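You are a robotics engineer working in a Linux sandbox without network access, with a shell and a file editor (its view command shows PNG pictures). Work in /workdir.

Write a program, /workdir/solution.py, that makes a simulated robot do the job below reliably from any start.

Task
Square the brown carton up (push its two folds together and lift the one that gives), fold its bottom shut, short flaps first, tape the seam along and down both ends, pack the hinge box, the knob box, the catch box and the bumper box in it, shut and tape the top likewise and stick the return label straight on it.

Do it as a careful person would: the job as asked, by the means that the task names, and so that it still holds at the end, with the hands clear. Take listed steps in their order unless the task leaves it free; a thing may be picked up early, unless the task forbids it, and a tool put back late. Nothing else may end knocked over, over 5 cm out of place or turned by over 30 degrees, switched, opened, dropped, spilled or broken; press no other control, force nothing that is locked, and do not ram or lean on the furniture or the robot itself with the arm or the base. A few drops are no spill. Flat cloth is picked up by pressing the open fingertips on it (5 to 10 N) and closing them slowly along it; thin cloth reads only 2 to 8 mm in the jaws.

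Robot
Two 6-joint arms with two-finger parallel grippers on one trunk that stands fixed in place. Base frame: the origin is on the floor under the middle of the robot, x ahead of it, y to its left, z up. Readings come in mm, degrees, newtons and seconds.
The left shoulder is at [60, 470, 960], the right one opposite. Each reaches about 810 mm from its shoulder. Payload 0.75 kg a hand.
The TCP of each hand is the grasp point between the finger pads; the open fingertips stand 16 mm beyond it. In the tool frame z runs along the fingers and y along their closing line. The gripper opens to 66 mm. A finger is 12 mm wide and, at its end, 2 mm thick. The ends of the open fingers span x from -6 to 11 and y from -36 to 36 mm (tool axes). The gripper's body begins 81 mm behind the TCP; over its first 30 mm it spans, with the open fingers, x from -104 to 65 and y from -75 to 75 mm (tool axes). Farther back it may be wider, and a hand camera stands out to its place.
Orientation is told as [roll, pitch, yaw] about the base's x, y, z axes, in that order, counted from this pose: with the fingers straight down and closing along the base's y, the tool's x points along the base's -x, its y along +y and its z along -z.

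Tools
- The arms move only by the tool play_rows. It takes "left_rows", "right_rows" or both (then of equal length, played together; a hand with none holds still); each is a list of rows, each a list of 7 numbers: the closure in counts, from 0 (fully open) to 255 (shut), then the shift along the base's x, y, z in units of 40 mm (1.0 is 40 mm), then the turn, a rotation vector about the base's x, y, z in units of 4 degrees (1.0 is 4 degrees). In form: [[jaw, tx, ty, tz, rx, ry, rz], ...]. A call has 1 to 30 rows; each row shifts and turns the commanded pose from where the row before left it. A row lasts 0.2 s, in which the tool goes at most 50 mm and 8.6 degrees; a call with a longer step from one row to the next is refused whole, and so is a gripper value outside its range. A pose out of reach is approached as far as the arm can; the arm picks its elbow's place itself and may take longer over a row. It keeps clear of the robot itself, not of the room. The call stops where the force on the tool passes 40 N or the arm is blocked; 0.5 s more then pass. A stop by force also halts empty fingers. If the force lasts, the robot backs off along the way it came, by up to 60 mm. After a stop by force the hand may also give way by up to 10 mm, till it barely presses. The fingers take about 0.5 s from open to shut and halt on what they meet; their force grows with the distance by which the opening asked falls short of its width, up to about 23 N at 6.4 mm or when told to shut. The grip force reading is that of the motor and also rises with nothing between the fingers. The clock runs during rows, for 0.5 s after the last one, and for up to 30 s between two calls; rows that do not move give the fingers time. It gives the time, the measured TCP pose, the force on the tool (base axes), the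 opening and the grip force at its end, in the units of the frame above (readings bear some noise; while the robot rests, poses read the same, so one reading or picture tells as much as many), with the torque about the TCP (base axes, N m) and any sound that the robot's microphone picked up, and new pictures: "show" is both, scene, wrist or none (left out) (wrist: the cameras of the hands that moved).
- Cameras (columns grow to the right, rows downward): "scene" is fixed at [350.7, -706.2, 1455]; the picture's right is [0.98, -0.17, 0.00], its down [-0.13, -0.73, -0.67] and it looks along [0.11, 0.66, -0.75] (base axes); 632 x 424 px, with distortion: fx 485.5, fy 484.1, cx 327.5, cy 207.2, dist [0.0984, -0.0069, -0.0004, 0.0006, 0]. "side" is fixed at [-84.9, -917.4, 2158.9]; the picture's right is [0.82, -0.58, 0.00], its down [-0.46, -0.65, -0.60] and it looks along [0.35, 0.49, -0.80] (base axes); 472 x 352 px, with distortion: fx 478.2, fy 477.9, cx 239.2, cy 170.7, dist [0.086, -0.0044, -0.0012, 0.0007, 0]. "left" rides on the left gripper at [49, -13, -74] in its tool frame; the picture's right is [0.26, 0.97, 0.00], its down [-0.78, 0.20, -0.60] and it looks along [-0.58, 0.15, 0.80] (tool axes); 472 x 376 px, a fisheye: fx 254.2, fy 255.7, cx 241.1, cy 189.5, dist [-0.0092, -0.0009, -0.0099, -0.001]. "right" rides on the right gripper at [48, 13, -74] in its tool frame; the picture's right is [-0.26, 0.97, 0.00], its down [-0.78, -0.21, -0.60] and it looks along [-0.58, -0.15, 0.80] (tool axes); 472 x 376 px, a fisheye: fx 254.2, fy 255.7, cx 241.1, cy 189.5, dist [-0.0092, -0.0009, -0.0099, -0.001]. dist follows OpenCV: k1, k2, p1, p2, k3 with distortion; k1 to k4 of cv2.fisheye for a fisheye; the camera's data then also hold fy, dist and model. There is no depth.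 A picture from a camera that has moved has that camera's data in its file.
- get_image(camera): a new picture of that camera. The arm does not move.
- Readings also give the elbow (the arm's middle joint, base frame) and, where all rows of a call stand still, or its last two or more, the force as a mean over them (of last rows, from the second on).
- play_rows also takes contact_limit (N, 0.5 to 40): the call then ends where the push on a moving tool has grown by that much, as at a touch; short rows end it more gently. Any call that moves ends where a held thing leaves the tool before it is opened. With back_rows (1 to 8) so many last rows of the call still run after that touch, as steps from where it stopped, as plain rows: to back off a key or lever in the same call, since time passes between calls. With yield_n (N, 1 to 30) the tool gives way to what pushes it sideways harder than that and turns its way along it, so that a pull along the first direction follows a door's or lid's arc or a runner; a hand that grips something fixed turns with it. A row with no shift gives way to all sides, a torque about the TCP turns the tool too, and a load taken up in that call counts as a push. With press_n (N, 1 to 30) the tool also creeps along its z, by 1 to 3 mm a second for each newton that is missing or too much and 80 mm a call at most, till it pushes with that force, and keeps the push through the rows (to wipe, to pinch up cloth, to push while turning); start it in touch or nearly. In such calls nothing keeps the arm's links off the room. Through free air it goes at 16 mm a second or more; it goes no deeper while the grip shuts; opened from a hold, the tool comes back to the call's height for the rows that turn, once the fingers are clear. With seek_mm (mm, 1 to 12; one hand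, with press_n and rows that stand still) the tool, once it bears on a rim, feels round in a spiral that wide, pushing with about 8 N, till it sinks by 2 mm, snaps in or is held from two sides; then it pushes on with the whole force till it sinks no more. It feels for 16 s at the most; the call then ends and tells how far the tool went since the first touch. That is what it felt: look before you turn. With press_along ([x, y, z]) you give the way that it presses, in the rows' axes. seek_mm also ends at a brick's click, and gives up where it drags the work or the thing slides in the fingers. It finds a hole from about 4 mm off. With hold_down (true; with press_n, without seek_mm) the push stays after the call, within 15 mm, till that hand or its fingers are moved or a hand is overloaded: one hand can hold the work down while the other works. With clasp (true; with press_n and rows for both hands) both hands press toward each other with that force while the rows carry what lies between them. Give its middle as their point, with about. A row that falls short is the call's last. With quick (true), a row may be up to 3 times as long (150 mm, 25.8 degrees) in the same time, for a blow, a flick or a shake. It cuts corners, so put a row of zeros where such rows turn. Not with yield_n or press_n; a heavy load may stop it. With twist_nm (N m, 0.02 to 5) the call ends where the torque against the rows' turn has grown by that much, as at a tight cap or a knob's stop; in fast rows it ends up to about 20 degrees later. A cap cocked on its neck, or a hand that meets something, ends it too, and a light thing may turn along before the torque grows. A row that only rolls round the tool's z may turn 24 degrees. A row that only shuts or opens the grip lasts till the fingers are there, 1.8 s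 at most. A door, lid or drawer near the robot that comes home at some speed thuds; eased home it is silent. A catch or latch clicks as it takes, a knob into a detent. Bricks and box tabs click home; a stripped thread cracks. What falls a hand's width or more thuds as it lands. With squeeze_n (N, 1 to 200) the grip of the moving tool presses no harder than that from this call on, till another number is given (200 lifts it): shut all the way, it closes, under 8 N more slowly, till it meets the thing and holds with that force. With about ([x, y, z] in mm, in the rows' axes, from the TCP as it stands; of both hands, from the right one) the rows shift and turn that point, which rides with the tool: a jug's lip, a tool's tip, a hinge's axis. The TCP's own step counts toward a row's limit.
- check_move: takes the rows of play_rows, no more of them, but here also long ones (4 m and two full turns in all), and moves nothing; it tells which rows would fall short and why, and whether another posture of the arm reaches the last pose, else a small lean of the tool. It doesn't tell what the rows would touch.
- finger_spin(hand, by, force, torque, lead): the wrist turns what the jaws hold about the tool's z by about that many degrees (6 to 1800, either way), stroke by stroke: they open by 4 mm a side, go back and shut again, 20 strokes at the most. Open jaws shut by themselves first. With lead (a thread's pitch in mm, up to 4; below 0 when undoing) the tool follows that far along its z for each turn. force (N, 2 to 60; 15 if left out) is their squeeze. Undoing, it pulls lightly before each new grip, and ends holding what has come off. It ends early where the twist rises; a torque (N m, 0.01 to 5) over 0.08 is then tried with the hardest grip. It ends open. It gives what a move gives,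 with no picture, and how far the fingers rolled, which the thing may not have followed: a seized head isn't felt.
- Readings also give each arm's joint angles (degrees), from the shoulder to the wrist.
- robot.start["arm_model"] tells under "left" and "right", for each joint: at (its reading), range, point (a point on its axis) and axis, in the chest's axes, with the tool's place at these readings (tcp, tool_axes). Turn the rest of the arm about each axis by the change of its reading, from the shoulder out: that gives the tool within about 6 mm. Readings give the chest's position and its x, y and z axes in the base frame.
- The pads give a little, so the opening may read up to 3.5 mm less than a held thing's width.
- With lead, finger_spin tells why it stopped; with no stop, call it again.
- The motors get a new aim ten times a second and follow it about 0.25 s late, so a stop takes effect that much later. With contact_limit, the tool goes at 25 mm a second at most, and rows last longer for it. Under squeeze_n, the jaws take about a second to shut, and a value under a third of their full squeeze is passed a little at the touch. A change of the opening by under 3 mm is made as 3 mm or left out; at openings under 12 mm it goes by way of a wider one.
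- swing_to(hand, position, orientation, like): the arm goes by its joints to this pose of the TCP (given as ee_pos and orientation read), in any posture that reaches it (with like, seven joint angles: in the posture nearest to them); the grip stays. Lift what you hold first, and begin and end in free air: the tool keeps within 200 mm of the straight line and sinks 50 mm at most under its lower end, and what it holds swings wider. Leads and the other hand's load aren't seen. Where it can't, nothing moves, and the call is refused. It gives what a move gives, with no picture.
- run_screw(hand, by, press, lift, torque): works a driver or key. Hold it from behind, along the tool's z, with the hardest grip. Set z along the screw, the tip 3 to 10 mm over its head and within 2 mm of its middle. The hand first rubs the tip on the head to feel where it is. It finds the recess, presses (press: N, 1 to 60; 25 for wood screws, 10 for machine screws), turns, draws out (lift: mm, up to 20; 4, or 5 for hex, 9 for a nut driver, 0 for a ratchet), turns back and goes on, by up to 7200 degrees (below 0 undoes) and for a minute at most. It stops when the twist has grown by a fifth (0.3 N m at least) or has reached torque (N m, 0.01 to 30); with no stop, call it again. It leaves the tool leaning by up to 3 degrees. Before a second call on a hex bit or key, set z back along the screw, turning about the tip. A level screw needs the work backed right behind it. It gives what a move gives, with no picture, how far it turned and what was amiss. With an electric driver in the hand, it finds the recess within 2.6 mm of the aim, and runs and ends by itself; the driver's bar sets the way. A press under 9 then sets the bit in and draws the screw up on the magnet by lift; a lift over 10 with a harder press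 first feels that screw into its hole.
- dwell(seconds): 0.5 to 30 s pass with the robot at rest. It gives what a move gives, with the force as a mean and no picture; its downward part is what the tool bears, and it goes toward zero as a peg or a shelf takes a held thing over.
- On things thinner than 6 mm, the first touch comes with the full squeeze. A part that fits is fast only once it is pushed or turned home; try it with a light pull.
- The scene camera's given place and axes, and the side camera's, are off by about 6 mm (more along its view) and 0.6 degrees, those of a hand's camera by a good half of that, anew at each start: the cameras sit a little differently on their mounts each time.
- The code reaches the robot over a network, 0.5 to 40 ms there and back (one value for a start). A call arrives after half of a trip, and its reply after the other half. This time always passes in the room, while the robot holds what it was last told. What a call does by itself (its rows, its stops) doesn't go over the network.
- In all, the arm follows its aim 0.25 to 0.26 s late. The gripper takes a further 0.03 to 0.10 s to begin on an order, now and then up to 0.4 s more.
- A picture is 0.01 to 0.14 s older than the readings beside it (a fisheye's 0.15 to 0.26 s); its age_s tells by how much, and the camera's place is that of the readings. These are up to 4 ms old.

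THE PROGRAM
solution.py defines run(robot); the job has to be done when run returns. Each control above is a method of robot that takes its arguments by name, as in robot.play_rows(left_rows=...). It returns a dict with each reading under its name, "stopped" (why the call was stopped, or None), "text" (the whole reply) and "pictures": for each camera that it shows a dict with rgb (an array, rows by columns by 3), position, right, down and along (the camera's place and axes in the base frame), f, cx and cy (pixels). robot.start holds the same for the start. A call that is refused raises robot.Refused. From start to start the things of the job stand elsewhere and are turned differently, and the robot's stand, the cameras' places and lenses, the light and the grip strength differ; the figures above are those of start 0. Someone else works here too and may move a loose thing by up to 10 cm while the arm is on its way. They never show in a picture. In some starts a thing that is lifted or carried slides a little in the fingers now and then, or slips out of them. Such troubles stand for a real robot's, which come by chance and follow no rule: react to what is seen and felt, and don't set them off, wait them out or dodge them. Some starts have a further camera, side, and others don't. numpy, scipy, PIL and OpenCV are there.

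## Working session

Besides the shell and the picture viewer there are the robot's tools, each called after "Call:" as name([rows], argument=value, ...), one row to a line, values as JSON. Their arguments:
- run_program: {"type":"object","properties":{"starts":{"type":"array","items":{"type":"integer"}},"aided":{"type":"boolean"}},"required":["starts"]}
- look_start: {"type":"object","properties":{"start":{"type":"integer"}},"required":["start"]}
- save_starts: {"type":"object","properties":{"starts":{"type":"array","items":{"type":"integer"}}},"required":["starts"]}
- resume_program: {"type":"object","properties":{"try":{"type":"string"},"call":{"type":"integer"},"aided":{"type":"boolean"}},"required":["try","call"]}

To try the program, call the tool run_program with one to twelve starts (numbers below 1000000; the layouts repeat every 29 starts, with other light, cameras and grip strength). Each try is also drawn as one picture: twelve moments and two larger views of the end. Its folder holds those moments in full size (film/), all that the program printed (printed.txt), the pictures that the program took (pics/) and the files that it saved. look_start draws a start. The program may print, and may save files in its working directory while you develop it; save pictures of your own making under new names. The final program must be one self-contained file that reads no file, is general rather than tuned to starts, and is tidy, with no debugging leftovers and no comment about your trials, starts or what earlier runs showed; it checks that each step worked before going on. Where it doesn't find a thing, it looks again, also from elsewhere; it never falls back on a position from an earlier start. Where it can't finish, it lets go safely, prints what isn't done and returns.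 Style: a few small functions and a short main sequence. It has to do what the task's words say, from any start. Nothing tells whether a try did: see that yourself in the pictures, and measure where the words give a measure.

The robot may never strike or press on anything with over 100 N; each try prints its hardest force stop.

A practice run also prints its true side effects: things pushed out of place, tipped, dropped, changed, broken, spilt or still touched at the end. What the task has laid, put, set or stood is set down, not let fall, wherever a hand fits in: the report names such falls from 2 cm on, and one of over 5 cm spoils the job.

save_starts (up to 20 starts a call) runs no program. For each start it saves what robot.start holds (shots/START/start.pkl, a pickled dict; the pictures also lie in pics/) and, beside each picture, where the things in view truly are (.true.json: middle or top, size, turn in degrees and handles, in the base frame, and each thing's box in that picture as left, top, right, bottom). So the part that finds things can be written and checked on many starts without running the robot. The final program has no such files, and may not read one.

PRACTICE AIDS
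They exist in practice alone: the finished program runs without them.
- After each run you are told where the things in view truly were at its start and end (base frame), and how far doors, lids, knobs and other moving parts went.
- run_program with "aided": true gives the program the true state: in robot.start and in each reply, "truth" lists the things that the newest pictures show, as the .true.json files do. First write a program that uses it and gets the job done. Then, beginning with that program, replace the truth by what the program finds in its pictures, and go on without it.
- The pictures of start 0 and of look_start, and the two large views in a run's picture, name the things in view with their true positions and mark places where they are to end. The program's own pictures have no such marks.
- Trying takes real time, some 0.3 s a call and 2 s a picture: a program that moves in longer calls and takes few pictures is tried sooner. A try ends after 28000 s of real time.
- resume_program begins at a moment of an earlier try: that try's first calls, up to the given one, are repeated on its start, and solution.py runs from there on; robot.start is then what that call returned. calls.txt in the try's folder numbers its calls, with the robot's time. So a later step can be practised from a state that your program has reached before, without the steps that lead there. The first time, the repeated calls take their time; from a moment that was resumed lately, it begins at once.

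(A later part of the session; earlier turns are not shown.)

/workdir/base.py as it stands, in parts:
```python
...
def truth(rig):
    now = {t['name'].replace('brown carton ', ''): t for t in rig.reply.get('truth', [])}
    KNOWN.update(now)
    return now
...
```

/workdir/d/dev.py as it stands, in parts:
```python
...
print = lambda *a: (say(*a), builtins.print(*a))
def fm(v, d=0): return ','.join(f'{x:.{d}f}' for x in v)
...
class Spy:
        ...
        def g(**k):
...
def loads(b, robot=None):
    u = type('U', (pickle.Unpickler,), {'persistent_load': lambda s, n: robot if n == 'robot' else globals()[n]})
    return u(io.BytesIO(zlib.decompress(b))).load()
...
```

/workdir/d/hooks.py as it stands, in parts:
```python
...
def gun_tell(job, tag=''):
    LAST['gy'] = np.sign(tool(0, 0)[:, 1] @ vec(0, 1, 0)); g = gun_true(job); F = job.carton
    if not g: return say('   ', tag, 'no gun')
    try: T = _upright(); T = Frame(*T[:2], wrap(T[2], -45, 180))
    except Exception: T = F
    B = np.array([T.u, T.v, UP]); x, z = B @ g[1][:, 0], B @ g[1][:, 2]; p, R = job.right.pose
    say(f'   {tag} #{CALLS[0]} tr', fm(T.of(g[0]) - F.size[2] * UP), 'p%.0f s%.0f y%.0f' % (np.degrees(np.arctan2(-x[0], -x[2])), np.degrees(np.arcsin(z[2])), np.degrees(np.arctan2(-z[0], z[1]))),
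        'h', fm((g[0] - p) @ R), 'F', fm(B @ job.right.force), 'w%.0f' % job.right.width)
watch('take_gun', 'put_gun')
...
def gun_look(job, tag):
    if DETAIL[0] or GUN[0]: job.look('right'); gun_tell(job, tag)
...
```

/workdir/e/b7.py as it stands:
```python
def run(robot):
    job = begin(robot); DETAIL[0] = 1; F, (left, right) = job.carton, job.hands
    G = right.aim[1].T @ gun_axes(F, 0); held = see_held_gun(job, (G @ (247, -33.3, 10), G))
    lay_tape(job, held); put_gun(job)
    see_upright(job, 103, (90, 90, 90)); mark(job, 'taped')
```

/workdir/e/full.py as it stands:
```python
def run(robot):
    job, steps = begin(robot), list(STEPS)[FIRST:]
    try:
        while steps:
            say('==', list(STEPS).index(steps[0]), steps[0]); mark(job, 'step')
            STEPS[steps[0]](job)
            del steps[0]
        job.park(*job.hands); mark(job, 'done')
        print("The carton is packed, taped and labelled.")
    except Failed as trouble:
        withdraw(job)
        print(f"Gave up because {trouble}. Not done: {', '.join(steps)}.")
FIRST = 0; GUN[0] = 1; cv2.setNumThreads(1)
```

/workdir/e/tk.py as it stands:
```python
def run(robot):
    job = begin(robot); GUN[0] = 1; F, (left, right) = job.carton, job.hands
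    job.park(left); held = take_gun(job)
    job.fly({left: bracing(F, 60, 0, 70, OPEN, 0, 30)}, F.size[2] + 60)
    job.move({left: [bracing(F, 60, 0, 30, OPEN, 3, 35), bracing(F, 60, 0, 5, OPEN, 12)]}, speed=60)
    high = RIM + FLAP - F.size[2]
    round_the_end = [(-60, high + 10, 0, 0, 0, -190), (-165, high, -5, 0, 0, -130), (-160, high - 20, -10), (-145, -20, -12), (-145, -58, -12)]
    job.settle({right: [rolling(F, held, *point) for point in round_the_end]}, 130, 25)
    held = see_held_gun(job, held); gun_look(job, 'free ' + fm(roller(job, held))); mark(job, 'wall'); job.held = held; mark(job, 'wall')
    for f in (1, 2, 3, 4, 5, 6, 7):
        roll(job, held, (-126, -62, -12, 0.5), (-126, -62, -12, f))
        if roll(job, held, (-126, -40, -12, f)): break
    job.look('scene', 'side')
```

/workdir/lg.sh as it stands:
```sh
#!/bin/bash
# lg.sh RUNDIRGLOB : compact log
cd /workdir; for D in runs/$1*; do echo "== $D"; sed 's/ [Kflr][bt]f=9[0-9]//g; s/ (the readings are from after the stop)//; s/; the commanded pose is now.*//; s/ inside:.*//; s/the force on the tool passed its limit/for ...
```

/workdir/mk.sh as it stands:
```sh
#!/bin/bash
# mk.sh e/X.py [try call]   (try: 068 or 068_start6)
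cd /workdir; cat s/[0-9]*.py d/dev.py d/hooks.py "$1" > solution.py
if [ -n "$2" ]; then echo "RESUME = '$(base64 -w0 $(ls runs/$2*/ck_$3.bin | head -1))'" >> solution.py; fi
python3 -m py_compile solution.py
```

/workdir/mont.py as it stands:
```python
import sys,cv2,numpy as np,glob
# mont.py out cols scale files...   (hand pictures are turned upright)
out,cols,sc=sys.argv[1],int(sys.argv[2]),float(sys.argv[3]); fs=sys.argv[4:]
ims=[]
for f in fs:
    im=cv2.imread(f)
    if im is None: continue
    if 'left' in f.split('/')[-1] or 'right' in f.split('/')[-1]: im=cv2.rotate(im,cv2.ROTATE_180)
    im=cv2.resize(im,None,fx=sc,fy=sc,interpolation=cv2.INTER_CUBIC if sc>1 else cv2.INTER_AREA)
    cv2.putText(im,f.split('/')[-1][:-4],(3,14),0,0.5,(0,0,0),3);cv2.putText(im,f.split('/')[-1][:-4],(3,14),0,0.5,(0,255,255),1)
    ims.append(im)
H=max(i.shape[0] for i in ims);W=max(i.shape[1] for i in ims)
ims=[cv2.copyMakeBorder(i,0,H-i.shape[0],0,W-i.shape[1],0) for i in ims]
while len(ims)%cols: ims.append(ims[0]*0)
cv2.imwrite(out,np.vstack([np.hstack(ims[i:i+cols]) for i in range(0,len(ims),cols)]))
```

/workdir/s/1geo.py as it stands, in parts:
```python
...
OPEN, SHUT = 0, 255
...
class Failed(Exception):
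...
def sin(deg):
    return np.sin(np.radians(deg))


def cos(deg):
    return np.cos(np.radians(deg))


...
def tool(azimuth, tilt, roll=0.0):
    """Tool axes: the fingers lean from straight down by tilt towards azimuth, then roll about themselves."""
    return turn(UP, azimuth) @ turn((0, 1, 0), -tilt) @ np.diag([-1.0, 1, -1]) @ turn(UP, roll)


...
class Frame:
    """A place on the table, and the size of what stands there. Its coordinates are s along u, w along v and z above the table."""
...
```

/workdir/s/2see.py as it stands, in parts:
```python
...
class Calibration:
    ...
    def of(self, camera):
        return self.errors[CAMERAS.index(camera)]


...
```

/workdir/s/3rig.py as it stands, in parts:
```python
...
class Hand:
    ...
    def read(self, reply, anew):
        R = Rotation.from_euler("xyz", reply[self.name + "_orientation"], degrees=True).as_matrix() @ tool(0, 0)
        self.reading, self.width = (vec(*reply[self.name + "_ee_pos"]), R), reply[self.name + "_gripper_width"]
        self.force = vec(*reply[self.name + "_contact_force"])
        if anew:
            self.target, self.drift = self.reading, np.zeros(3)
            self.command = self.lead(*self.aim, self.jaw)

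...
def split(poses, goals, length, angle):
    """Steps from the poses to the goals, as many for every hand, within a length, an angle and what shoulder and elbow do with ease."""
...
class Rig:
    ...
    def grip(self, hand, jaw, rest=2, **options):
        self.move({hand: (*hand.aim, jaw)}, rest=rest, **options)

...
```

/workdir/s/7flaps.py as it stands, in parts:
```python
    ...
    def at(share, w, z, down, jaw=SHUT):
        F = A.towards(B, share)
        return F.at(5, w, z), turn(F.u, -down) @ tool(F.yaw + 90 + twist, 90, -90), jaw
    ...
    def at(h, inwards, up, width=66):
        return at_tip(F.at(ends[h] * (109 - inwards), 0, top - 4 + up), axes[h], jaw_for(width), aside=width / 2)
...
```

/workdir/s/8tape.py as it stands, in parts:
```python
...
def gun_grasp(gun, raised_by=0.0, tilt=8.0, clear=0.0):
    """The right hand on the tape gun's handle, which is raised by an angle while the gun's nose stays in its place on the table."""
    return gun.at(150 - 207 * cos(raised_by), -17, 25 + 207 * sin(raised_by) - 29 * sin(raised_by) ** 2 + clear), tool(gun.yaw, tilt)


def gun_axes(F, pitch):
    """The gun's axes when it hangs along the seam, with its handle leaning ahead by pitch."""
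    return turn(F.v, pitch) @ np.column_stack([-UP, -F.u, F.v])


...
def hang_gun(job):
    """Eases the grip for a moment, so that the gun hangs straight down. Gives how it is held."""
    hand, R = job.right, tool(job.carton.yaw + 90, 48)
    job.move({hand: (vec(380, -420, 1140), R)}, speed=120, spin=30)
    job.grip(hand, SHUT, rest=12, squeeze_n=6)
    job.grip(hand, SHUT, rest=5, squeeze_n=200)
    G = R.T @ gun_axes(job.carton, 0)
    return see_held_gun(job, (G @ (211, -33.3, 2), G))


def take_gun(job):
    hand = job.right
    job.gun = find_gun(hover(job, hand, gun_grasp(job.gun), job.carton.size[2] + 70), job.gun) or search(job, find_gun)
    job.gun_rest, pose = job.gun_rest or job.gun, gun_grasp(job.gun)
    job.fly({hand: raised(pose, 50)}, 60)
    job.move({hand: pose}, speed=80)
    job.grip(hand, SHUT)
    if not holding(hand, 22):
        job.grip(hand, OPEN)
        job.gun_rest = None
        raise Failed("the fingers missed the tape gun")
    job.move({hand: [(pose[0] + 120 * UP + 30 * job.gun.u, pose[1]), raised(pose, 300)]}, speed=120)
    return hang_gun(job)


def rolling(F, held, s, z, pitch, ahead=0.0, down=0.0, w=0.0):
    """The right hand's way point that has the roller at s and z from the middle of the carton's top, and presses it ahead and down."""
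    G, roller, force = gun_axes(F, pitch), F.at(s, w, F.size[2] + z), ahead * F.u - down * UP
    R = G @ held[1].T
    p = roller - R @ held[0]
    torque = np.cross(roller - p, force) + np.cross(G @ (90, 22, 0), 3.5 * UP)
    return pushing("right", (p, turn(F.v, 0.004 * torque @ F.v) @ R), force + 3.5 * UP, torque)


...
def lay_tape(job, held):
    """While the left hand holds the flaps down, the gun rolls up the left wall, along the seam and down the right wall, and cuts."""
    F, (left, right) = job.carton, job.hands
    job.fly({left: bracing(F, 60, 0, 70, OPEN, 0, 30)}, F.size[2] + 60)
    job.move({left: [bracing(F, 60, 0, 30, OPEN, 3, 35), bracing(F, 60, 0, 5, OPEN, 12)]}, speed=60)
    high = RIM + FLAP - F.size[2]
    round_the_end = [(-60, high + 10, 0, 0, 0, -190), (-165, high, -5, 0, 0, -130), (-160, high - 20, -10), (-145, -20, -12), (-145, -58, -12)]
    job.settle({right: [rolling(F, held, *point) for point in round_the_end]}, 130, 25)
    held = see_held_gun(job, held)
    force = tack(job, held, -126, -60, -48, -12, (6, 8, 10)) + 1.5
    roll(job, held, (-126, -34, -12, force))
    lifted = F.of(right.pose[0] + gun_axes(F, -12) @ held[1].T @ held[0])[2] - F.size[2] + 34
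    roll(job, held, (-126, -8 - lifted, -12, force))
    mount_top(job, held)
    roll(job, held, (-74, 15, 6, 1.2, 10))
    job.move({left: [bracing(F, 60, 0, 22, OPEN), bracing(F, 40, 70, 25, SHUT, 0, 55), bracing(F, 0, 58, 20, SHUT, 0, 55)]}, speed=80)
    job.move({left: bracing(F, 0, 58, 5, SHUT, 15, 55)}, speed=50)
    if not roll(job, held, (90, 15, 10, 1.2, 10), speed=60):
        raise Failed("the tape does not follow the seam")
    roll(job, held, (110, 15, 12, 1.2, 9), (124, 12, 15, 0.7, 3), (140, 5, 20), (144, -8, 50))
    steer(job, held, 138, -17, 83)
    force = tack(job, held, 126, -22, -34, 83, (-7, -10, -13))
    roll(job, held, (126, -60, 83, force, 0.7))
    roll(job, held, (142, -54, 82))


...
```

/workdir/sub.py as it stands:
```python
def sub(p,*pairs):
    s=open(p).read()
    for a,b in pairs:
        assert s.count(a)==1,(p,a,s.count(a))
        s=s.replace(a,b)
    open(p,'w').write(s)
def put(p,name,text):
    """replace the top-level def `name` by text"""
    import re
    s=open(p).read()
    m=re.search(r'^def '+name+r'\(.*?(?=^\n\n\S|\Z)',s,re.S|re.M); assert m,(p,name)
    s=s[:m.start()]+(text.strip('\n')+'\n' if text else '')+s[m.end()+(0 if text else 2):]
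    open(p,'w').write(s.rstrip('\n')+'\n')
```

View /workdir/v/a.png

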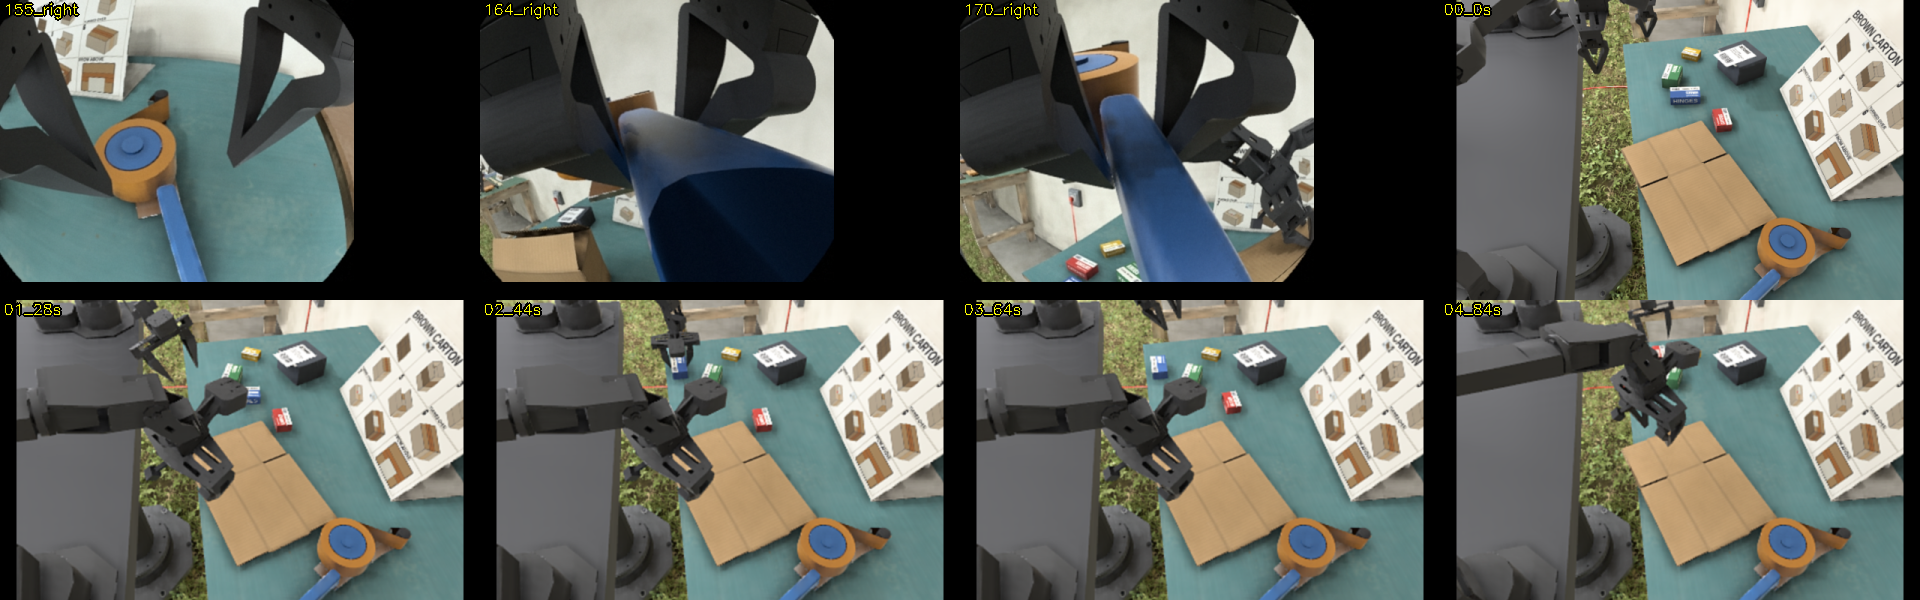

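```bash
cd /workdir; python3 - <<'E'
from sub import *
sub('s/8tape.py',*[(b,a) for a,b in (('gun.at(150 - 243 * cos(raised_by), -17, 33 + 243 * sin(raised_by)','gun.at(150 - 207 * cos(raised_by), -17, 25 + 207 * sin(raised_by)'),
 ('(G @ (247, -33.3, 10), G)','(G @ (211, -33.3, 2), G)'),('G @ (125, 22, 0)','G @ (90, 22, 0)'))])
E
sed -i 's/for f in (1, 2, 3, 4, 5, 6, 7)/for f in (1, 2, 3, 4, 5, 6, 7)/' e/tk.py; ./mk.sh e/tk.py 101_start0 123
```

```text
(no output)
```

Call:
resume_program(try="101_start0", call=123, aided=true)

```text
start 0: the program ran to its end; ended at 310 s after 47 calls; force stops 0; side effects: return carton back bottom is still touched; return carton front bottom is still touched; return gun is still touched; picture: runs/106_start0/film.png
truly, at the start (base frame, mm): brown carton middle [426.0, -142.0, 742.0], turned -74.0 degrees; hinge box middle [485.0, 105.0, 755.0], turned 172.0 degrees; brown carton inside top [384.0, -154.0, 818.0], turned -74.0 degrees; knob box middle [460.0, 200.0, 760.0], turned -112.0 degrees; catch box middle [572.0, -20.0, 754.0], turned 88.0 degrees; bumper box middle [546.0, 325.0, 752.0], turned -33.0 degrees; return label middle [665.0, 201.0, 815.0], turned -70.0 degrees; brown carton left bottom flap middle [335.0, -132.0, 748.0], turned to 0.0 degrees (shut 90.0, open 0.0); brown carton front bottom flap middle [341.0, -167.0, 742.0], turned to 0.0 degrees (shut 90.0, open 0.0); brown carton left wall middle [417.0, -108.0, 748.0], turned to 2.0 degrees (shut 90.0, open 0.0); brown carton left top flap middle [498.0, -84.0, 748.0], turned to 0.0 degrees (shut 90.0, open 0.0); label feeder middle [689.0, 210.0, 777.0], turned -70.0 degrees; brown carton front top flap middle [512.0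, -117.0, 742.0], turned to 0.0 degrees (shut 90.0, open 0.0); brown carton back bottom flap middle [383.0, -310.0, 751.0], turned to 0.0 degrees (shut 90.0, open 0.0); brown carton back wall middle [468.0, -286.0, 751.0], turned to 178.0 degrees (shut 90.0, open 0.0); brown carton right bottom flap middle [396.0, -343.0, 744.0], turned to -0.0 degrees (shut 90.0, open 0.0)
truly, at the end (base frame, mm): brown carton middle [342.0, -131.0, 866.0], turned -48.0 degrees; hinge box middle [358.0, 277.0, 755.0], turned -90.0 degrees; brown carton inside top [399.0, -79.0, 911.0], turned -48.0 degrees; knob box middle [460.0, 200.0, 760.0], turned -112.0 degrees; catch box middle [433.0, 339.0, 754.0], turned 90.0 degrees; bumper box middle [546.0, 325.0, 752.0], turned -33.0 degrees; return label middle [665.0, 201.0, 815.0], turned -70.0 degrees; brown carton right bottom flap middle [452.0, -135.0, 909.0], turned to 96.1 degrees (shut 90.0, open 0.0); brown carton back bottom flap middle [431.0, -58.0, 917.0], turned to 90.5 degrees (shut 90.0, open 0.0); brown carton front bottom flap middle [370.0, -105.0, 917.0], turned to 90.5 degrees (shut 90.0, open 0.0); brown carton right wall middle [476.0, -164.0, 866.0], turned to 87.4 degrees (shut 90.0, open 0.0); brown carton back wall middle [460.0, -32.0, 866.0], turned to 92.6 degrees (shut 90.0, open 0.0); brown carton left bottom flap middle [350.0, -28.0, 909.0], turned to 95.8 degrees (shut 90.0, open 0.0); blue tape gun middle [270.0, 63.0, 1008.0], turned -94.0 degrees; brown carton right top flap middle [476.0, -164.0, 781.0], turned to -0.0 degrees (shut 90.0, open 0.0); brown carton left wall middle [325.0, 1.0, 866.0], turned to 87.4 degrees (shut 90.0, open 0.0)
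truly, parts that move: brown carton left bottom flap turns from 90 (shut) to 0 (open) degrees: 0 at the start, 0 to 95.8 on the way, 95.8 at the end; brown carton front bottom flap turns from 90 (shut) to 0 (open) degrees: 0 at the start, 0 to 90.5 on the way, 90.5 at the end; brown carton left wall turns from 90 (shut) to 0 (open) degrees: 2 at the start, 2 to 87.6 on the way, 87.4 at the end; brown carton left top flap turns from 90 (shut) to 0 (open) degrees: 0 at the start, 0 to 0 on the way, 0 at the end; brown carton front top flap turns from 90 (shut) to 0 (open) degrees: 0 at the start, 0 to 1.2 on the way, 1.2 at the end; brown carton back bottom flap turns from 90 (shut) to 0 (open) degrees: 0 at the start, 0 to 90.5 on the way, 90.5 at the end; brown carton back wall turns from 90 (shut) to 0 (open) degrees: 178 at the start, 92.4 to 178 on the way, 92.6 at the end; brown carton right bottom flap turns from 90 (shut) to 0 (open) degrees: -0 at the start, -0 to 96.1 on the way, 96.1 at the end
```

```bash
cd /workdir; W=220 ./lg.sh 106;  python3 mont.py v/a.png 2 1.2 $(ls P/*scene.png | tail -1) $(ls P/*side.png | tail -1)
```

```text
== runs/106_start0
   held 0.4,5.5,8.5,-0.1 0.81/112 198,-34,150
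[take_gun] #134 t=271  Kbf=53 fbf=53 lw=88 carton:341,-131,866 y-48 t90
   held 0.9,-0.6,-1.0,-0.2 0.84/108 196,-35,153
   free -142,2,-58 #140 tr -141,8,-55 p-12 s1 y-2 h 194,-44,152 F -5,4,-2 w22
[wall] #140 t=285  lw=87 carton:342,-131,866 y-48 t90
[wall] #140 t=285  lw=87 carton:342,-131,866 y-48 t90
   -126,-62,-12,1  rd -125,1,-56 #142 tr -124,10,-54 p-13 s0 y-1 h 194,-42,155 F -6,4,-4 w22
   -126,-40,-12,1  rd -124,1,-31 #144 tr -124,10,-28 p-13 s0 y-1 h 193,-42,155 F 0,-1,-8 w22
   -126,-62,-12,2  rd -118,-0,-51 #146 tr -125,6,-53 p-11 s0 y-2 h 196,-34,154 F 3,-6,-7 w22
   -126,-40,-12,2  rd -117,2,-28 #148 tr -124,12,-28 p-12 s1 y-2 h 194,-34,157 F 2,-3,-7 w22
   -126,-62,-12,3  rd -111,2,-49 #150 tr -125,8,-52 p-11 s0 y-3 h 197,-27,154 F 1,-4,-6 w22
   -126,-40,-12,3  rd -108,3,-25 #152 tr -124,7,-30 p-11 s0 y-2 h 199,-26,153 F 1,-5,-7 w22
   -126,-62,-12,4  rd -100,2,-44 #154 tr -124,7,-54 p-11 s-0 y-3 h 200,-16,155 F -1,-4,-4 w23
   -126,-40,-12,4  rd -98,4,-18 #156 tr -123,8,-29 p-11 s0 y-2 h 201,-14,154 F 2,-4,-7 w23
   -126,-62,-12,5  rd -91,4,-41 #158 tr -124,5,-57 p-10 s-1 y-2 h 204,-5,153 F 0,-3,-5 w24
   -126,-40,-12,5  rd -87,5,-16 #160 tr -125,1,-35 p-9 s-2 y-3 h 208,-0,149 F 2,-4,-8 w24
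   -126,-62,-12,6  rd -82,5,-37 #162 tr -125,-8,-61 p-9 s-4 y-3 h 214,7,143 F 0,-3,-6 w25
   -126,-40,-12,6  rd -79,7,-13 #164 tr -125,-9,-38 p-9 s-4 y-4 h 216,10,141 F 1,-4,-7 w25
   -126,-62,-12,7  rd -73,5,-34 #166 tr -127,-18,-65 p-8 s-6 y-6 h 223,19,135 F 1,-5,-7 w26
   -126,-40,-12,7  rd -70,7,-9 #168 tr -127,-20,-41 p-7 s-6 y-6 h 224,23,133 F -1,-4,-8 w26
```

```bash
cd /workdir; python3 - <<'E'
import cv2,glob
a=cv2.imread(sorted(glob.glob('P/*scene.png'))[-1]); b=cv2.imread(sorted(glob.glob('P/*side.png'))[-1]); print(a.shape,b.shape)
E
ls runs/106_start0/film runs/101_start0/film; python3 mont.py v/a.png 3 1.0 $(ls P/*scene.png | tail -1) $(ls P/*side.png | tail -1) $(ls runs/106_start0/film/*.png | tail -2) $(ls runs/101_start0/film/*.png | tail -2)
```

```text
(424, 632, 3) (352, 472, 3)
runs/101_start0/film:
00_0s.png
01_28s.png
02_64s.png
03_84s.png
04_122s.png
05_165s.png
06_195s.png
07_244s.png
08_329s.png
09_391s.png
10_487s.png
11_519s.png

runs/106_start0/film:
00_244s.png
01_257s.png
02_257s.png
03_271s.png
04_271s.png
05_285s.png
06_285s.png
07_302s.png
08_302s.png
09_309s.png
10_309s.png
11_310s.png
```

View /workdir/v/a.png

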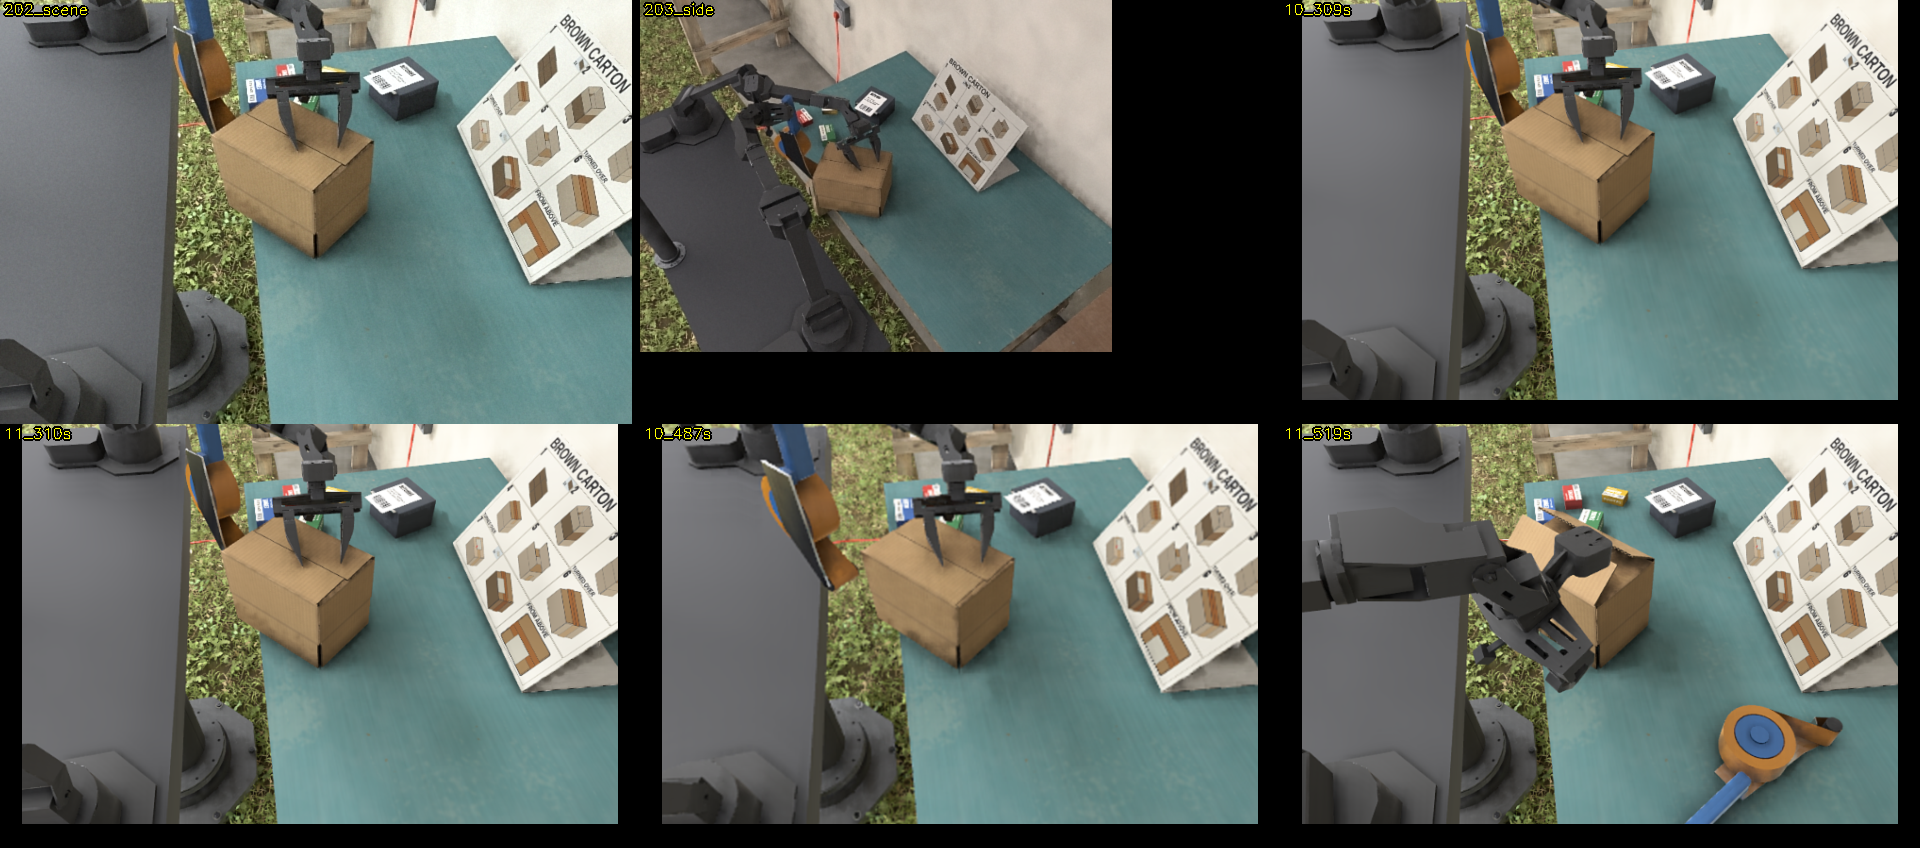

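```bash
cd /workdir; python3 - <<'E'
import json,glob,collections
best=collections.defaultdict(lambda:[[],[]])
for f in glob.glob('runs/*/truth.jsonl'):
    s=int(f.split('start')[1].split('/')[0])
    for l in open(f):
        r=json.loads(l)
        for i,h in enumerate(('left','right')):
            if h+'_grasp_force' in r and 15<r[h+'_gripper_width']<56 and r[h+'_grasp_force']>10: best[s][i].append(r[h+'_grasp_force'])
import numpy as np
print('; '.join(f"{s}: "+'/'.join('%.0f'%np.percentile(v,70) if v else '-' for v in best[s]) for s in sorted(best)))
E
python3 - <<'E'
import glob,os
os.chdir('/workdir')
exec(''.join(open(f).read() for f in sorted(glob.glob('s/[0-9]*.py'))))
F=Frame(390,-75,-50,(227,157,177)); R=tool(F.yaw+90,48); G=R.T@gun_axes(F,0)
for L in (247,200):
  held=(G@(L,-33.3,0),G)
  for f in (0,3,6):
    p,Q=rolling(F,held,-126,-40,-12,f); print(L,f,np.round(F.of(p+Q@held[0])))
E
```

```text
0: 23/23; 1: 33/33; 2: 33/32; 3: 27/27; 4: 33/33; 5: 33/33; 6: 33/32; 14: -/33; 16: 33/33; 22: -/28
247 0 [-125.    6.  146.]
247 3 [-85.  11. 157.]
247 6 [-46.  15. 171.]
200 0 [-126.    5.  145.]
200 3 [-95.  10. 153.]
200 6 [-65.  14. 163.]
```

```bash
cd /workdir; python3 - <<'E'
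from sub import *
sub('s/8tape.py',('gun.at(150 - 243 * cos(raised_by), -17, 33 + 243 * sin(raised_by)','gun.at(150 - 246 * cos(raised_by), -17, 21 + 246 * sin(raised_by)'))
sub('d/hooks.py',("'h', fm((g[0] - p) @ R),","'h', fm((g[0] - p) @ R), 'g', fm((g[0] - p) @ g[1]), 'a%.0f' % np.degrees(np.arctan2(*(g[1][:, 0] @ R)[::2])),"))
sub('s/8tape.py',('''    job.grip(hand, SHUT, rest=12, squeeze_n=6)''','''    gun_look(job, 'tilted')
    job.grip(hand, SHUT, rest=12, squeeze_n=6)'''),('''    return hang_gun(job)''','''    gun_look(job, 'lifted')
    return hang_gun(job)'''),('''        raise Failed("the fingers missed the tape gun")
''','''        raise Failed("the fingers missed the tape gun")
    gun_look(job, 'gripped')
'''))
E
sed -i 's/for f in (1, 2, 3, 4, 5, 6, 7)/for f in (2, 3, 4, 5, 6, 7)/' e/tk.py; ./mk.sh e/tk.py 101_start0 123
```

```text
(no output)
```

Call:
resume_program(try="101_start0", call=123, aided=true)

```text
start 0: the program ran to its end; ended at 306 s after 46 calls; force stops 0; side effects: return carton back bottom is still touched; return carton front bottom is still touched; return gun is still touched; picture: runs/107_start0/film.png
truly, at the start (base frame, mm): brown carton middle [426.0, -142.0, 742.0], turned -74.0 degrees; hinge box middle [485.0, 105.0, 755.0], turned 172.0 degrees; brown carton inside top [384.0, -154.0, 818.0], turned -74.0 degrees; knob box middle [460.0, 200.0, 760.0], turned -112.0 degrees; catch box middle [572.0, -20.0, 754.0], turned 88.0 degrees; bumper box middle [546.0, 325.0, 752.0], turned -33.0 degrees; return label middle [665.0, 201.0, 815.0], turned -70.0 degrees; brown carton left bottom flap middle [335.0, -132.0, 748.0], turned to 0.0 degrees (shut 90.0, open 0.0); brown carton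 front bottom flap middle [341.0, -167.0, 742.0], turned to 0.0 degrees (shut 90.0, open 0.0); brown carton left wall middle [417.0, -108.0, 748.0], turned to 2.0 degrees (shut 90.0, open 0.0); brown carton left top flap middle [498.0, -84.0, 748.0], turned to 0.0 degrees (shut 90.0, open 0.0); label feeder middle [689.0, 210.0, 777.0], turned -70.0 degrees; brown carton front top flap middle [512.0, -117.0, 742.0], turned to 0.0 degrees (shut 90.0, open 0.0); brown carton back bottom flap middle [383.0, -310.0, 751.0], turned to 0.0 degrees (shut 90.0, open 0.0); brown carton back wall middle [468.0, -286.0, 751.0], turned to 178.0 degrees (shut 90.0, open 0.0); brown carton right bottom flap middle [396.0, -343.0, 744.0], turned to -0.0 degrees (shut 90.0, open 0.0)
truly, at the end (base frame, mm): brown carton middle [342.0, -131.0, 866.0], turned -48.0 degrees; hinge box middle [358.0, 277.0, 755.0], turned -90.0 degrees; brown carton inside top [398.0, -80.0, 911.0], turned -48.0 degrees; knob box middle [460.0, 200.0, 760.0], turned -112.0 degrees; catch box middle [433.0, 339.0, 754.0], turned 90.0 degrees; bumper box middle [546.0, 325.0, 752.0], turned -33.0 degrees; return label middle [665.0, 201.0, 815.0], turned -70.0 degrees; brown carton right bottom flap middle [452.0, -136.0, 909.0], turned to 96.1 degrees (shut 90.0, open 0.0); brown carton back bottom flap middle [431.0, -58.0, 917.0], turned to 90.5 degrees (shut 90.0, open 0.0); brown carton front bottom flap middle [370.0, -106.0, 917.0], turned to 90.5 degrees (shut 90.0, open 0.0); brown carton right wall middle [476.0, -165.0, 866.0], turned to 87.4 degrees (shut 90.0, open 0.0); brown carton back wall middle [459.0, -33.0, 866.0], turned to 92.6 degrees (shut 90.0, open 0.0); brown carton left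 bottom flap middle [350.0, -28.0, 909.0], turned to 95.8 degrees (shut 90.0, open 0.0); blue tape gun middle [273.0, 62.0, 1006.0], turned -99.0 degrees; brown carton right top flap middle [476.0, -165.0, 781.0], turned to -0.0 degrees (shut 90.0, open 0.0); brown carton left wall middle [325.0, 1.0, 866.0], turned to 87.4 degrees (shut 90.0, open 0.0)
truly, parts that move: brown carton left bottom flap turns from 90 (shut) to 0 (open) degrees: 0 at the start, 0 to 95.8 on the way, 95.8 at the end; brown carton front bottom flap turns from 90 (shut) to 0 (open) degrees: 0 at the start, 0 to 90.5 on the way, 90.5 at the end; brown carton left wall turns from 90 (shut) to 0 (open) degrees: 2 at the start, 2 to 87.6 on the way, 87.4 at the end; brown carton left top flap turns from 90 (shut) to 0 (open) degrees: 0 at the start, 0 to 0 on the way, 0 at the end; brown carton front top flap turns from 90 (shut) to 0 (open) degrees: 0 at the start, 0 to 1.2 on the way, 1.2 at the end; brown carton back bottom flap turns from 90 (shut) to 0 (open) degrees: 0 at the start, 0 to 90.5 on the way, 90.5 at the end; brown carton back wall turns from 90 (shut) to 0 (open) degrees: 178 at the start, 92.4 to 178 on the way, 92.6 at the end; brown carton right bottom flap turns from 90 (shut) to 0 (open) degrees: -0 at the start, -0 to 96.1 on the way, 96.1 at the end
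```

```bash
cd /workdir; W=220 ./lg.sh 107
```

```text
== runs/107_start0
   gripped #130 tr 478,5,-148 p-90 s90 y76 h -229,-43,22 g 231,-37,8 a-82 F 0,2,3 w22
   lifted #132 tr 431,-190,-105 p-1 s4 y-12 h 3,-39,244 g 244,-38,11 a3 F 1,1,-8 w22
   tilted #134 tr 277,-181,-22 p-1 s11 y-2 h 128,-38,210 g 246,-36,17 a35 F 3,3,-1 w22
   held -1.8,16.7,6.2,-0.0 0.90/117 183,-33,165
[take_gun] #137 t=271  Kbf=53 fbf=53 lw=88 carton:341,-131,866 y-48 t90
   held 0.5,-0.5,-0.1,-0.1 0.89/113 184,-34,165
   free -143,-4,-57 #143 tr -141,4,-53 p-12 s0 y-2 h 182,-44,165 g 245,-42,25 a53 F -4,4,-3 w22
[wall] #143 t=285  lw=87 carton:342,-131,866 y-48 t90
[wall] #143 t=285  lw=87 carton:342,-131,866 y-48 t90
   -126,-62,-12,2  rd -120,1,-56 #145 tr -124,4,-56 p-12 s-0 y-3 h 186,-36,163 g 245,-42,24 a54 F 1,-3,-6 w22
   -126,-40,-12,2  rd -116,3,-32 #147 tr -124,2,-33 p-12 s-1 y-3 h 188,-33,161 g 245,-43,25 a55 F 1,-1,-8 w22
   -126,-62,-12,3  rd -113,2,-51 #149 tr -125,0,-54 p-11 s-1 y-3 h 189,-28,160 g 244,-43,24 a56 F 2,-3,-6 w22
   -126,-40,-12,3  rd -108,4,-25 #151 tr -125,-1,-30 p-11 s-2 y-3 h 192,-24,158 g 245,-43,25 a56 F 1,-5,-7 w23
   -126,-62,-12,4  rd -101,3,-47 #153 tr -126,-8,-56 p-10 s-3 y-4 h 196,-15,154 g 245,-43,25 a57 F 3,-6,-6 w23
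   -126,-40,-12,4  rd -97,4,-24 #155 tr -125,-7,-35 p-10 s-4 y-3 h 197,-11,154 g 245,-43,25 a58 F -1,-2,-7 w24
   -126,-62,-12,5  rd -90,4,-43 #157 tr -124,-12,-57 p-10 s-5 y-3 h 201,-4,150 g 246,-43,25 a59 F 1,-5,-6 w24
   -126,-40,-12,5  rd -88,6,-17 #159 tr -125,-10,-33 p-9 s-5 y-4 h 201,-1,150 g 246,-44,26 a59 F 1,-3,-8 w24
   -126,-62,-12,6  rd -82,7,-39 #161 tr -126,-16,-60 p-8 s-6 y-4 h 207,7,146 g 248,-43,26 a61 F -1,-4,-4 w25
   -126,-40,-12,6  rd -79,6,-15 #163 tr -125,-15,-37 p-8 s-6 y-3 h 206,9,148 g 249,-43,26 a60 F -0,-4,-8 w25
   -126,-62,-12,7  rd -68,6,-34 #165 tr -127,-23,-66 p-7 s-8 y-5 h 214,24,142 g 253,-44,27 a63 F 2,-5,-6 w26
   -126,-40,-12,7  rd -65,7,-11 #167 tr -125,-22,-43 p-7 s-8 y-5 h 213,26,142 g 252,-44,27 a62 F 0,-2,-8 w26
```

```bash
cd /workdir; python3 - <<'E'
from sub import *
sub('s/8tape.py',('gun.at(150 - 246 * cos(raised_by), -17, 21 + 246 * sin(raised_by)','gun.at(150 - 240 * cos(raised_by), -17, 43 + 240 * sin(raised_by)'),('(G @ (247, -33.3, 10), G)','(G @ (245, -33.3, 3), G)'))
E
./mk.sh e/tk.py 101_start0 123
```

```text
(no output)
```

Call:
resume_program(try="101_start0", call=123, aided=true)

```text
start 0: the program ran to its end; ended at 302 s after 42 calls; force stops 0; side effects: return carton back bottom is still touched; return carton front bottom is still touched; return gun is still touched; picture: runs/108_start0/film.png
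truly, at the start (base frame, mm): brown carton middle [426.0, -142.0, 742.0], turned -74.0 degrees; hinge box middle [485.0, 105.0, 755.0], turned 172.0 degrees; brown carton inside top [384.0, -154.0, 818.0], turned -74.0 degrees; knob box middle [460.0, 200.0, 760.0], turned -112.0 degrees; catch box middle [572.0, -20.0, 754.0], turned 88.0 degrees; bumper box middle [546.0, 325.0, 752.0], turned -33.0 degrees; return label middle [665.0, 201.0, 815.0], turned -70.0 degrees; brown carton left bottom flap middle [335.0, -132.0, 748.0], turned to 0.0 degrees (shut 90.0, open 0.0); brown carton front bottom flap middle [341.0, -167.0, 742.0], turned to 0.0 degrees (shut 90.0, open 0.0); brown carton left wall middle [417.0, -108.0, 748.0], turned to 2.0 degrees (shut 90.0, open 0.0); brown carton left top flap middle [498.0, -84.0, 748.0], turned to 0.0 degrees (shut 90.0, open 0.0); label feeder middle [689.0, 210.0, 777.0], turned -70.0 degrees; brown carton front top flap middle [512.0, -117.0, 742.0], turned to 0.0 degrees (shut 90.0, open 0.0); brown carton back bottom flap middle [383.0, -310.0, 751.0], turned to 0.0 degrees (shut 90.0, open 0.0); brown carton back wall middle [468.0, -286.0, 751.0], turned to 178.0 degrees (shut 90.0, open 0.0); brown carton right bottom flap middle [396.0, -343.0, 744.0], turned to -0.0 degrees (shut 90.0, open 0.0)
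truly, at the end (base frame, mm): brown carton middle [342.0, -131.0, 866.0], turned -48.0 degrees; hinge box middle [358.0, 277.0, 755.0], turned -90.0 degrees; brown carton inside top [398.0, -79.0, 911.0], turned -48.0 degrees; knob box middle [460.0, 200.0, 760.0], turned -112.0 degrees; catch box middle [433.0, 339.0, 754.0], turned 90.0 degrees; bumper box middle [546.0, 325.0, 752.0], turned -33.0 degrees; return label middle [665.0, 201.0, 815.0], turned -70.0 degrees; brown carton right bottom flap middle [452.0, -135.0, 909.0], turned to 96.1 degrees (shut 90.0, open 0.0); brown carton back bottom flap middle [431.0, -58.0, 917.0], turned to 90.5 degrees (shut 90.0, open 0.0); brown carton front bottom flap middle [370.0, -105.0, 917.0], turned to 90.5 degrees (shut 90.0, open 0.0); brown carton right wall middle [476.0, -164.0, 866.0], turned to 87.4 degrees (shut 90.0, open 0.0); brown carton back wall middle [460.0, -33.0, 866.0], turned to 92.6 degrees (shut 90.0, open 0.0); brown carton left bottom flap middle [350.0, -28.0, 909.0], turned to 95.8 degrees (shut 90.0, open 0.0); blue tape gun middle [277.0, 73.0, 1016.0], turned -52.0 degrees; brown carton right top flap middle [476.0, -165.0, 781.0], turned to -0.0 degrees (shut 90.0, open 0.0); brown carton left wall middle [325.0, 1.0, 866.0], turned to 87.4 degrees (shut 90.0, open 0.0)
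truly, parts that move: brown carton left bottom flap turns from 90 (shut) to 0 (open) degrees: 0 at the start, 0 to 95.8 on the way, 95.8 at the end; brown carton front bottom flap turns from 90 (shut) to 0 (open) degrees: 0 at the start, 0 to 90.5 on the way, 90.5 at the end; brown carton left wall turns from 90 (shut) to 0 (open) degrees: 2 at the start, 2 to 87.6 on the way, 87.4 at the end; brown carton left top flap turns from 90 (shut) to 0 (open) degrees: 0 at the start, 0 to 0 on the way, 0 at the end; brown carton front top flap turns from 90 (shut) to 0 (open) degrees: 0 at the start, 0 to 1.2 on the way, 1.2 at the end; brown carton back bottom flap turns from 90 (shut) to 0 (open) degrees: 0 at the start, 0 to 90.5 on the way, 90.5 at the end; brown carton back wall turns from 90 (shut) to 0 (open) degrees: 178 at the start, 92.4 to 178 on the way, 92.6 at the end; brown carton right bottom flap turns from 90 (shut) to 0 (open) degrees: -0 at the start, -0 to 96.1 on the way, 96.1 at the end
```

```bash
cd /workdir; W=220 ./lg.sh 108
```

```text
== runs/108_start0
   gripped #130 tr 479,4,-148 p-90 s90 y75 h -220,-43,44 g 225,-37,-14 a-82 F 1,1,4 w22
   lifted #132 tr 444,-128,-67 p-6 s24 y-13 h -57,-39,234 g 241,-38,-14 a-17 F 1,1,-8 w22
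   tilted #134 tr 278,-136,-4 p-1 s28 y-2 h 84,-38,231 g 246,-37,-9 a18 F 3,3,-1 w22
   held 1.1,0.4,2.6,-0.3 0.81/98 188,-34,159
[take_gun] #137 t=271  Kbf=53 fbf=53 lw=88 carton:341,-131,866 y-48 t90
   held 0.6,-0.1,-1.2,-0.2 0.82/104 185,-35,163
   free -142,2,-62 #143 tr -141,9,-59 p-13 s1 y-2 h 184,-44,162 g 245,-42,3 a49 F -8,9,-3 w22
[wall] #143 t=285  lw=87 carton:342,-131,866 y-48 t90
[wall] #143 t=285  lw=87 carton:342,-131,866 y-48 t90
   -126,-62,-12,2  rd -119,0,-49 #145 tr -123,6,-48 p-13 s-0 y-2 h 184,-39,163 g 245,-42,3 a49 F 1,-3,-6 w22
   -126,-40,-12,2  rd -117,2,-23 #147 tr -125,10,-24 p-11 s1 y-2 h 183,-35,165 g 245,-43,3 a49 F 4,-8,-9 w22
   -126,-62,-12,3  rd -110,1,-43 #149 tr -124,8,-47 p-11 s0 y-2 h 185,-27,165 g 246,-43,2 a49 F 3,-6,-7 w22
   -126,-40,-12,3  rd -108,3,-20 #151 tr -124,9,-25 p-11 s1 y-2 h 186,-25,165 g 246,-43,2 a49 F 5,-6,-9 w22
   -126,-62,-12,4  rd -101,1,-41 #153 tr -124,9,-49 p-10 s0 y-2 h 186,-18,167 g 247,-43,3 a49 F 3,-7,-7 w23
   -126,-40,-12,4  rd -98,4,-17 #155 tr -124,11,-27 p-10 s1 y-2 h 187,-14,167 g 247,-43,2 a49 F 4,-6,-8 w23
   -126,-62,-12,5  rd -95,2,-38 #157 tr -124,9,-51 p-10 s1 y-3 h 189,-11,168 g 249,-43,2 a49 F 2,-7,-7 w24
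   -126,-40,-12,5  rd -91,4,-13 #159 tr -124,8,-29 p-10 s-0 y-2 h 191,-6,166 g 249,-43,2 a49 F 3,-8,-10 w24
   -126,-62,-12,6  rd -87,4,-35 #161 tr -125,12,-56 p-9 s1 y-2 h 191,1,171 g 252,-43,1 a48 F 2,-6,-7 w25
   -126,-40,-12,6 rip rd -83,5,-11 #163 tr -125,13,-33 p-9 s1 y-3 h 191,5,170 g 252,-43,1 a48 F 2,-7,-9 w25
```

```bash
cd /workdir; python3 - <<'E'
from sub import *
sub('s/8tape.py',('''    gun_look(job, 'tilted')
''',''),('''    gun_look(job, 'lifted')
''',''),('-12, (6, 8, 10)) + 1.5','-12, (6.5, 8, 9.5)) + 1'))
E
sed -i 's/^FIRST = .*/FIRST = 4; GUN[0] = 1; cv2.setNumThreads(1)/' e/full.py; ./mk.sh e/full.py 101_start0 123
```

```text
(no output)
```

Call:
resume_program(try="101_start0", call=123, aided=true)

```text
start 0: the program ran to its end; ended at 974 s after 418 calls; force stops 2, the hardest at 40 N; side effects: none; picture: runs/109_start0/film.png
truly, at the start (base frame, mm): brown carton middle [426.0, -142.0, 742.0], turned -74.0 degrees; hinge box middle [485.0, 105.0, 755.0], turned 172.0 degrees; brown carton inside top [384.0, -154.0, 818.0], turned -74.0 degrees; knob box middle [460.0, 200.0, 760.0], turned -112.0 degrees; catch box middle [572.0, -20.0, 754.0], turned 88.0 degrees; bumper box middle [546.0, 325.0, 752.0], turned -33.0 degrees; return label middle [665.0, 201.0, 815.0], turned -70.0 degrees; brown carton left bottom flap middle [335.0, -132.0, 748.0], turned to 0.0 degrees (shut 90.0, open 0.0); brown carton front bottom flap middle [341.0, -167.0, 742.0], turned to 0.0 degrees (shut 90.0, open 0.0); brown carton left wall middle [417.0, -108.0, 748.0], turned to 2.0 degrees (shut 90.0, open 0.0); brown carton left top flap middle [498.0, -84.0, 748.0], turned to 0.0 degrees (shut 90.0, open 0.0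); label feeder middle [689.0, 210.0, 777.0], turned -70.0 degrees; brown carton front top flap middle [512.0, -117.0, 742.0], turned to 0.0 degrees (shut 90.0, open 0.0); brown carton back bottom flap middle [383.0, -310.0, 751.0], turned to 0.0 degrees (shut 90.0, open 0.0); brown carton back wall middle [468.0, -286.0, 751.0], turned to 178.0 degrees (shut 90.0, open 0.0); brown carton right bottom flap middle [396.0, -343.0, 744.0], turned to -0.0 degrees (shut 90.0, open 0.0)
truly, at the end (base frame, mm): brown carton middle [460.0, -20.0, 792.0], turned -46.0 degrees; return label middle [665.0, 201.0, 815.0], turned -70.0 degrees; brown carton right top flap middle [456.0, -129.0, 839.0], turned to 90.0 degrees (shut 90.0, open 0.0); brown carton back top flap middle [380.0, -104.0, 843.0], turned to 90.2 degrees (shut 90.0, open 0.0); brown carton back wall middle [353.0, -130.0, 792.0], turned to 92.4 degrees (shut 90.0, open 0.0); brown carton right wall middle [483.0, -156.0, 792.0], turned to 87.6 degrees (shut 90.0, open 0.0); blue tape gun middle [537.0, -254.0, 769.0], turned 62.0 degrees; brown carton left top flap middle [356.0, -20.0, 839.0], turned to 90.0 degrees (shut 90.0, open 0.0); brown carton left wall middle [329.0, 6.0, 792.0], turned to 87.6 degrees (shut 90.0, open 0.0); brown carton front top flap middle [432.0, -46.0, 843.0], turned to 90.3 degrees (shut 90.0, open 0.0); label feeder middle [689.0, 210.0, 777.0], turned -70.0 degrees
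truly, parts that move: brown carton left bottom flap turns from 90 (shut) to 0 (open) degrees: 0 at the start, 0 to 95.8 on the way, 89.9 at the end; brown carton front bottom flap turns from 90 (shut) to 0 (open) degrees: 0 at the start, 0 to 90.5 on the way, 90 at the end; brown carton left wall turns from 90 (shut) to 0 (open) degrees: 2 at the start, 2 to 87.6 on the way, 87.6 at the end; brown carton left top flap turns from 90 (shut) to 0 (open) degrees: 0 at the start, 0 to 148 on the way, 90 at the end; brown carton front top flap turns from 90 (shut) to 0 (open) degrees: 0 at the start, -87.9 to 90.4 on the way, 90.3 at the end; brown carton back bottom flap turns from 90 (shut) to 0 (open) degrees: 0 at the start, 0 to 90.5 on the way, 90 at the end; brown carton back wall turns from 90 (shut) to 0 (open) degrees: 178 at the start, 92.4 to 178 on the way, 92.4 at the end; brown carton right bottom flap turns from 90 (shut) to 0 (open) degrees: -0 at the start, -0 to 96.1 on the way, 89.7 at the end
Trying again: a move was stopped: stopped in row 4 (right hand): the force on the tool passed its limit at 40 N (the readings are from after the stop); the commanded pose is now the measured one.
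Trying again: a thing is no longer to be found.
Gave up because a thing is no longer to be found. Not done: shut and tape the top, stick the label on.
```

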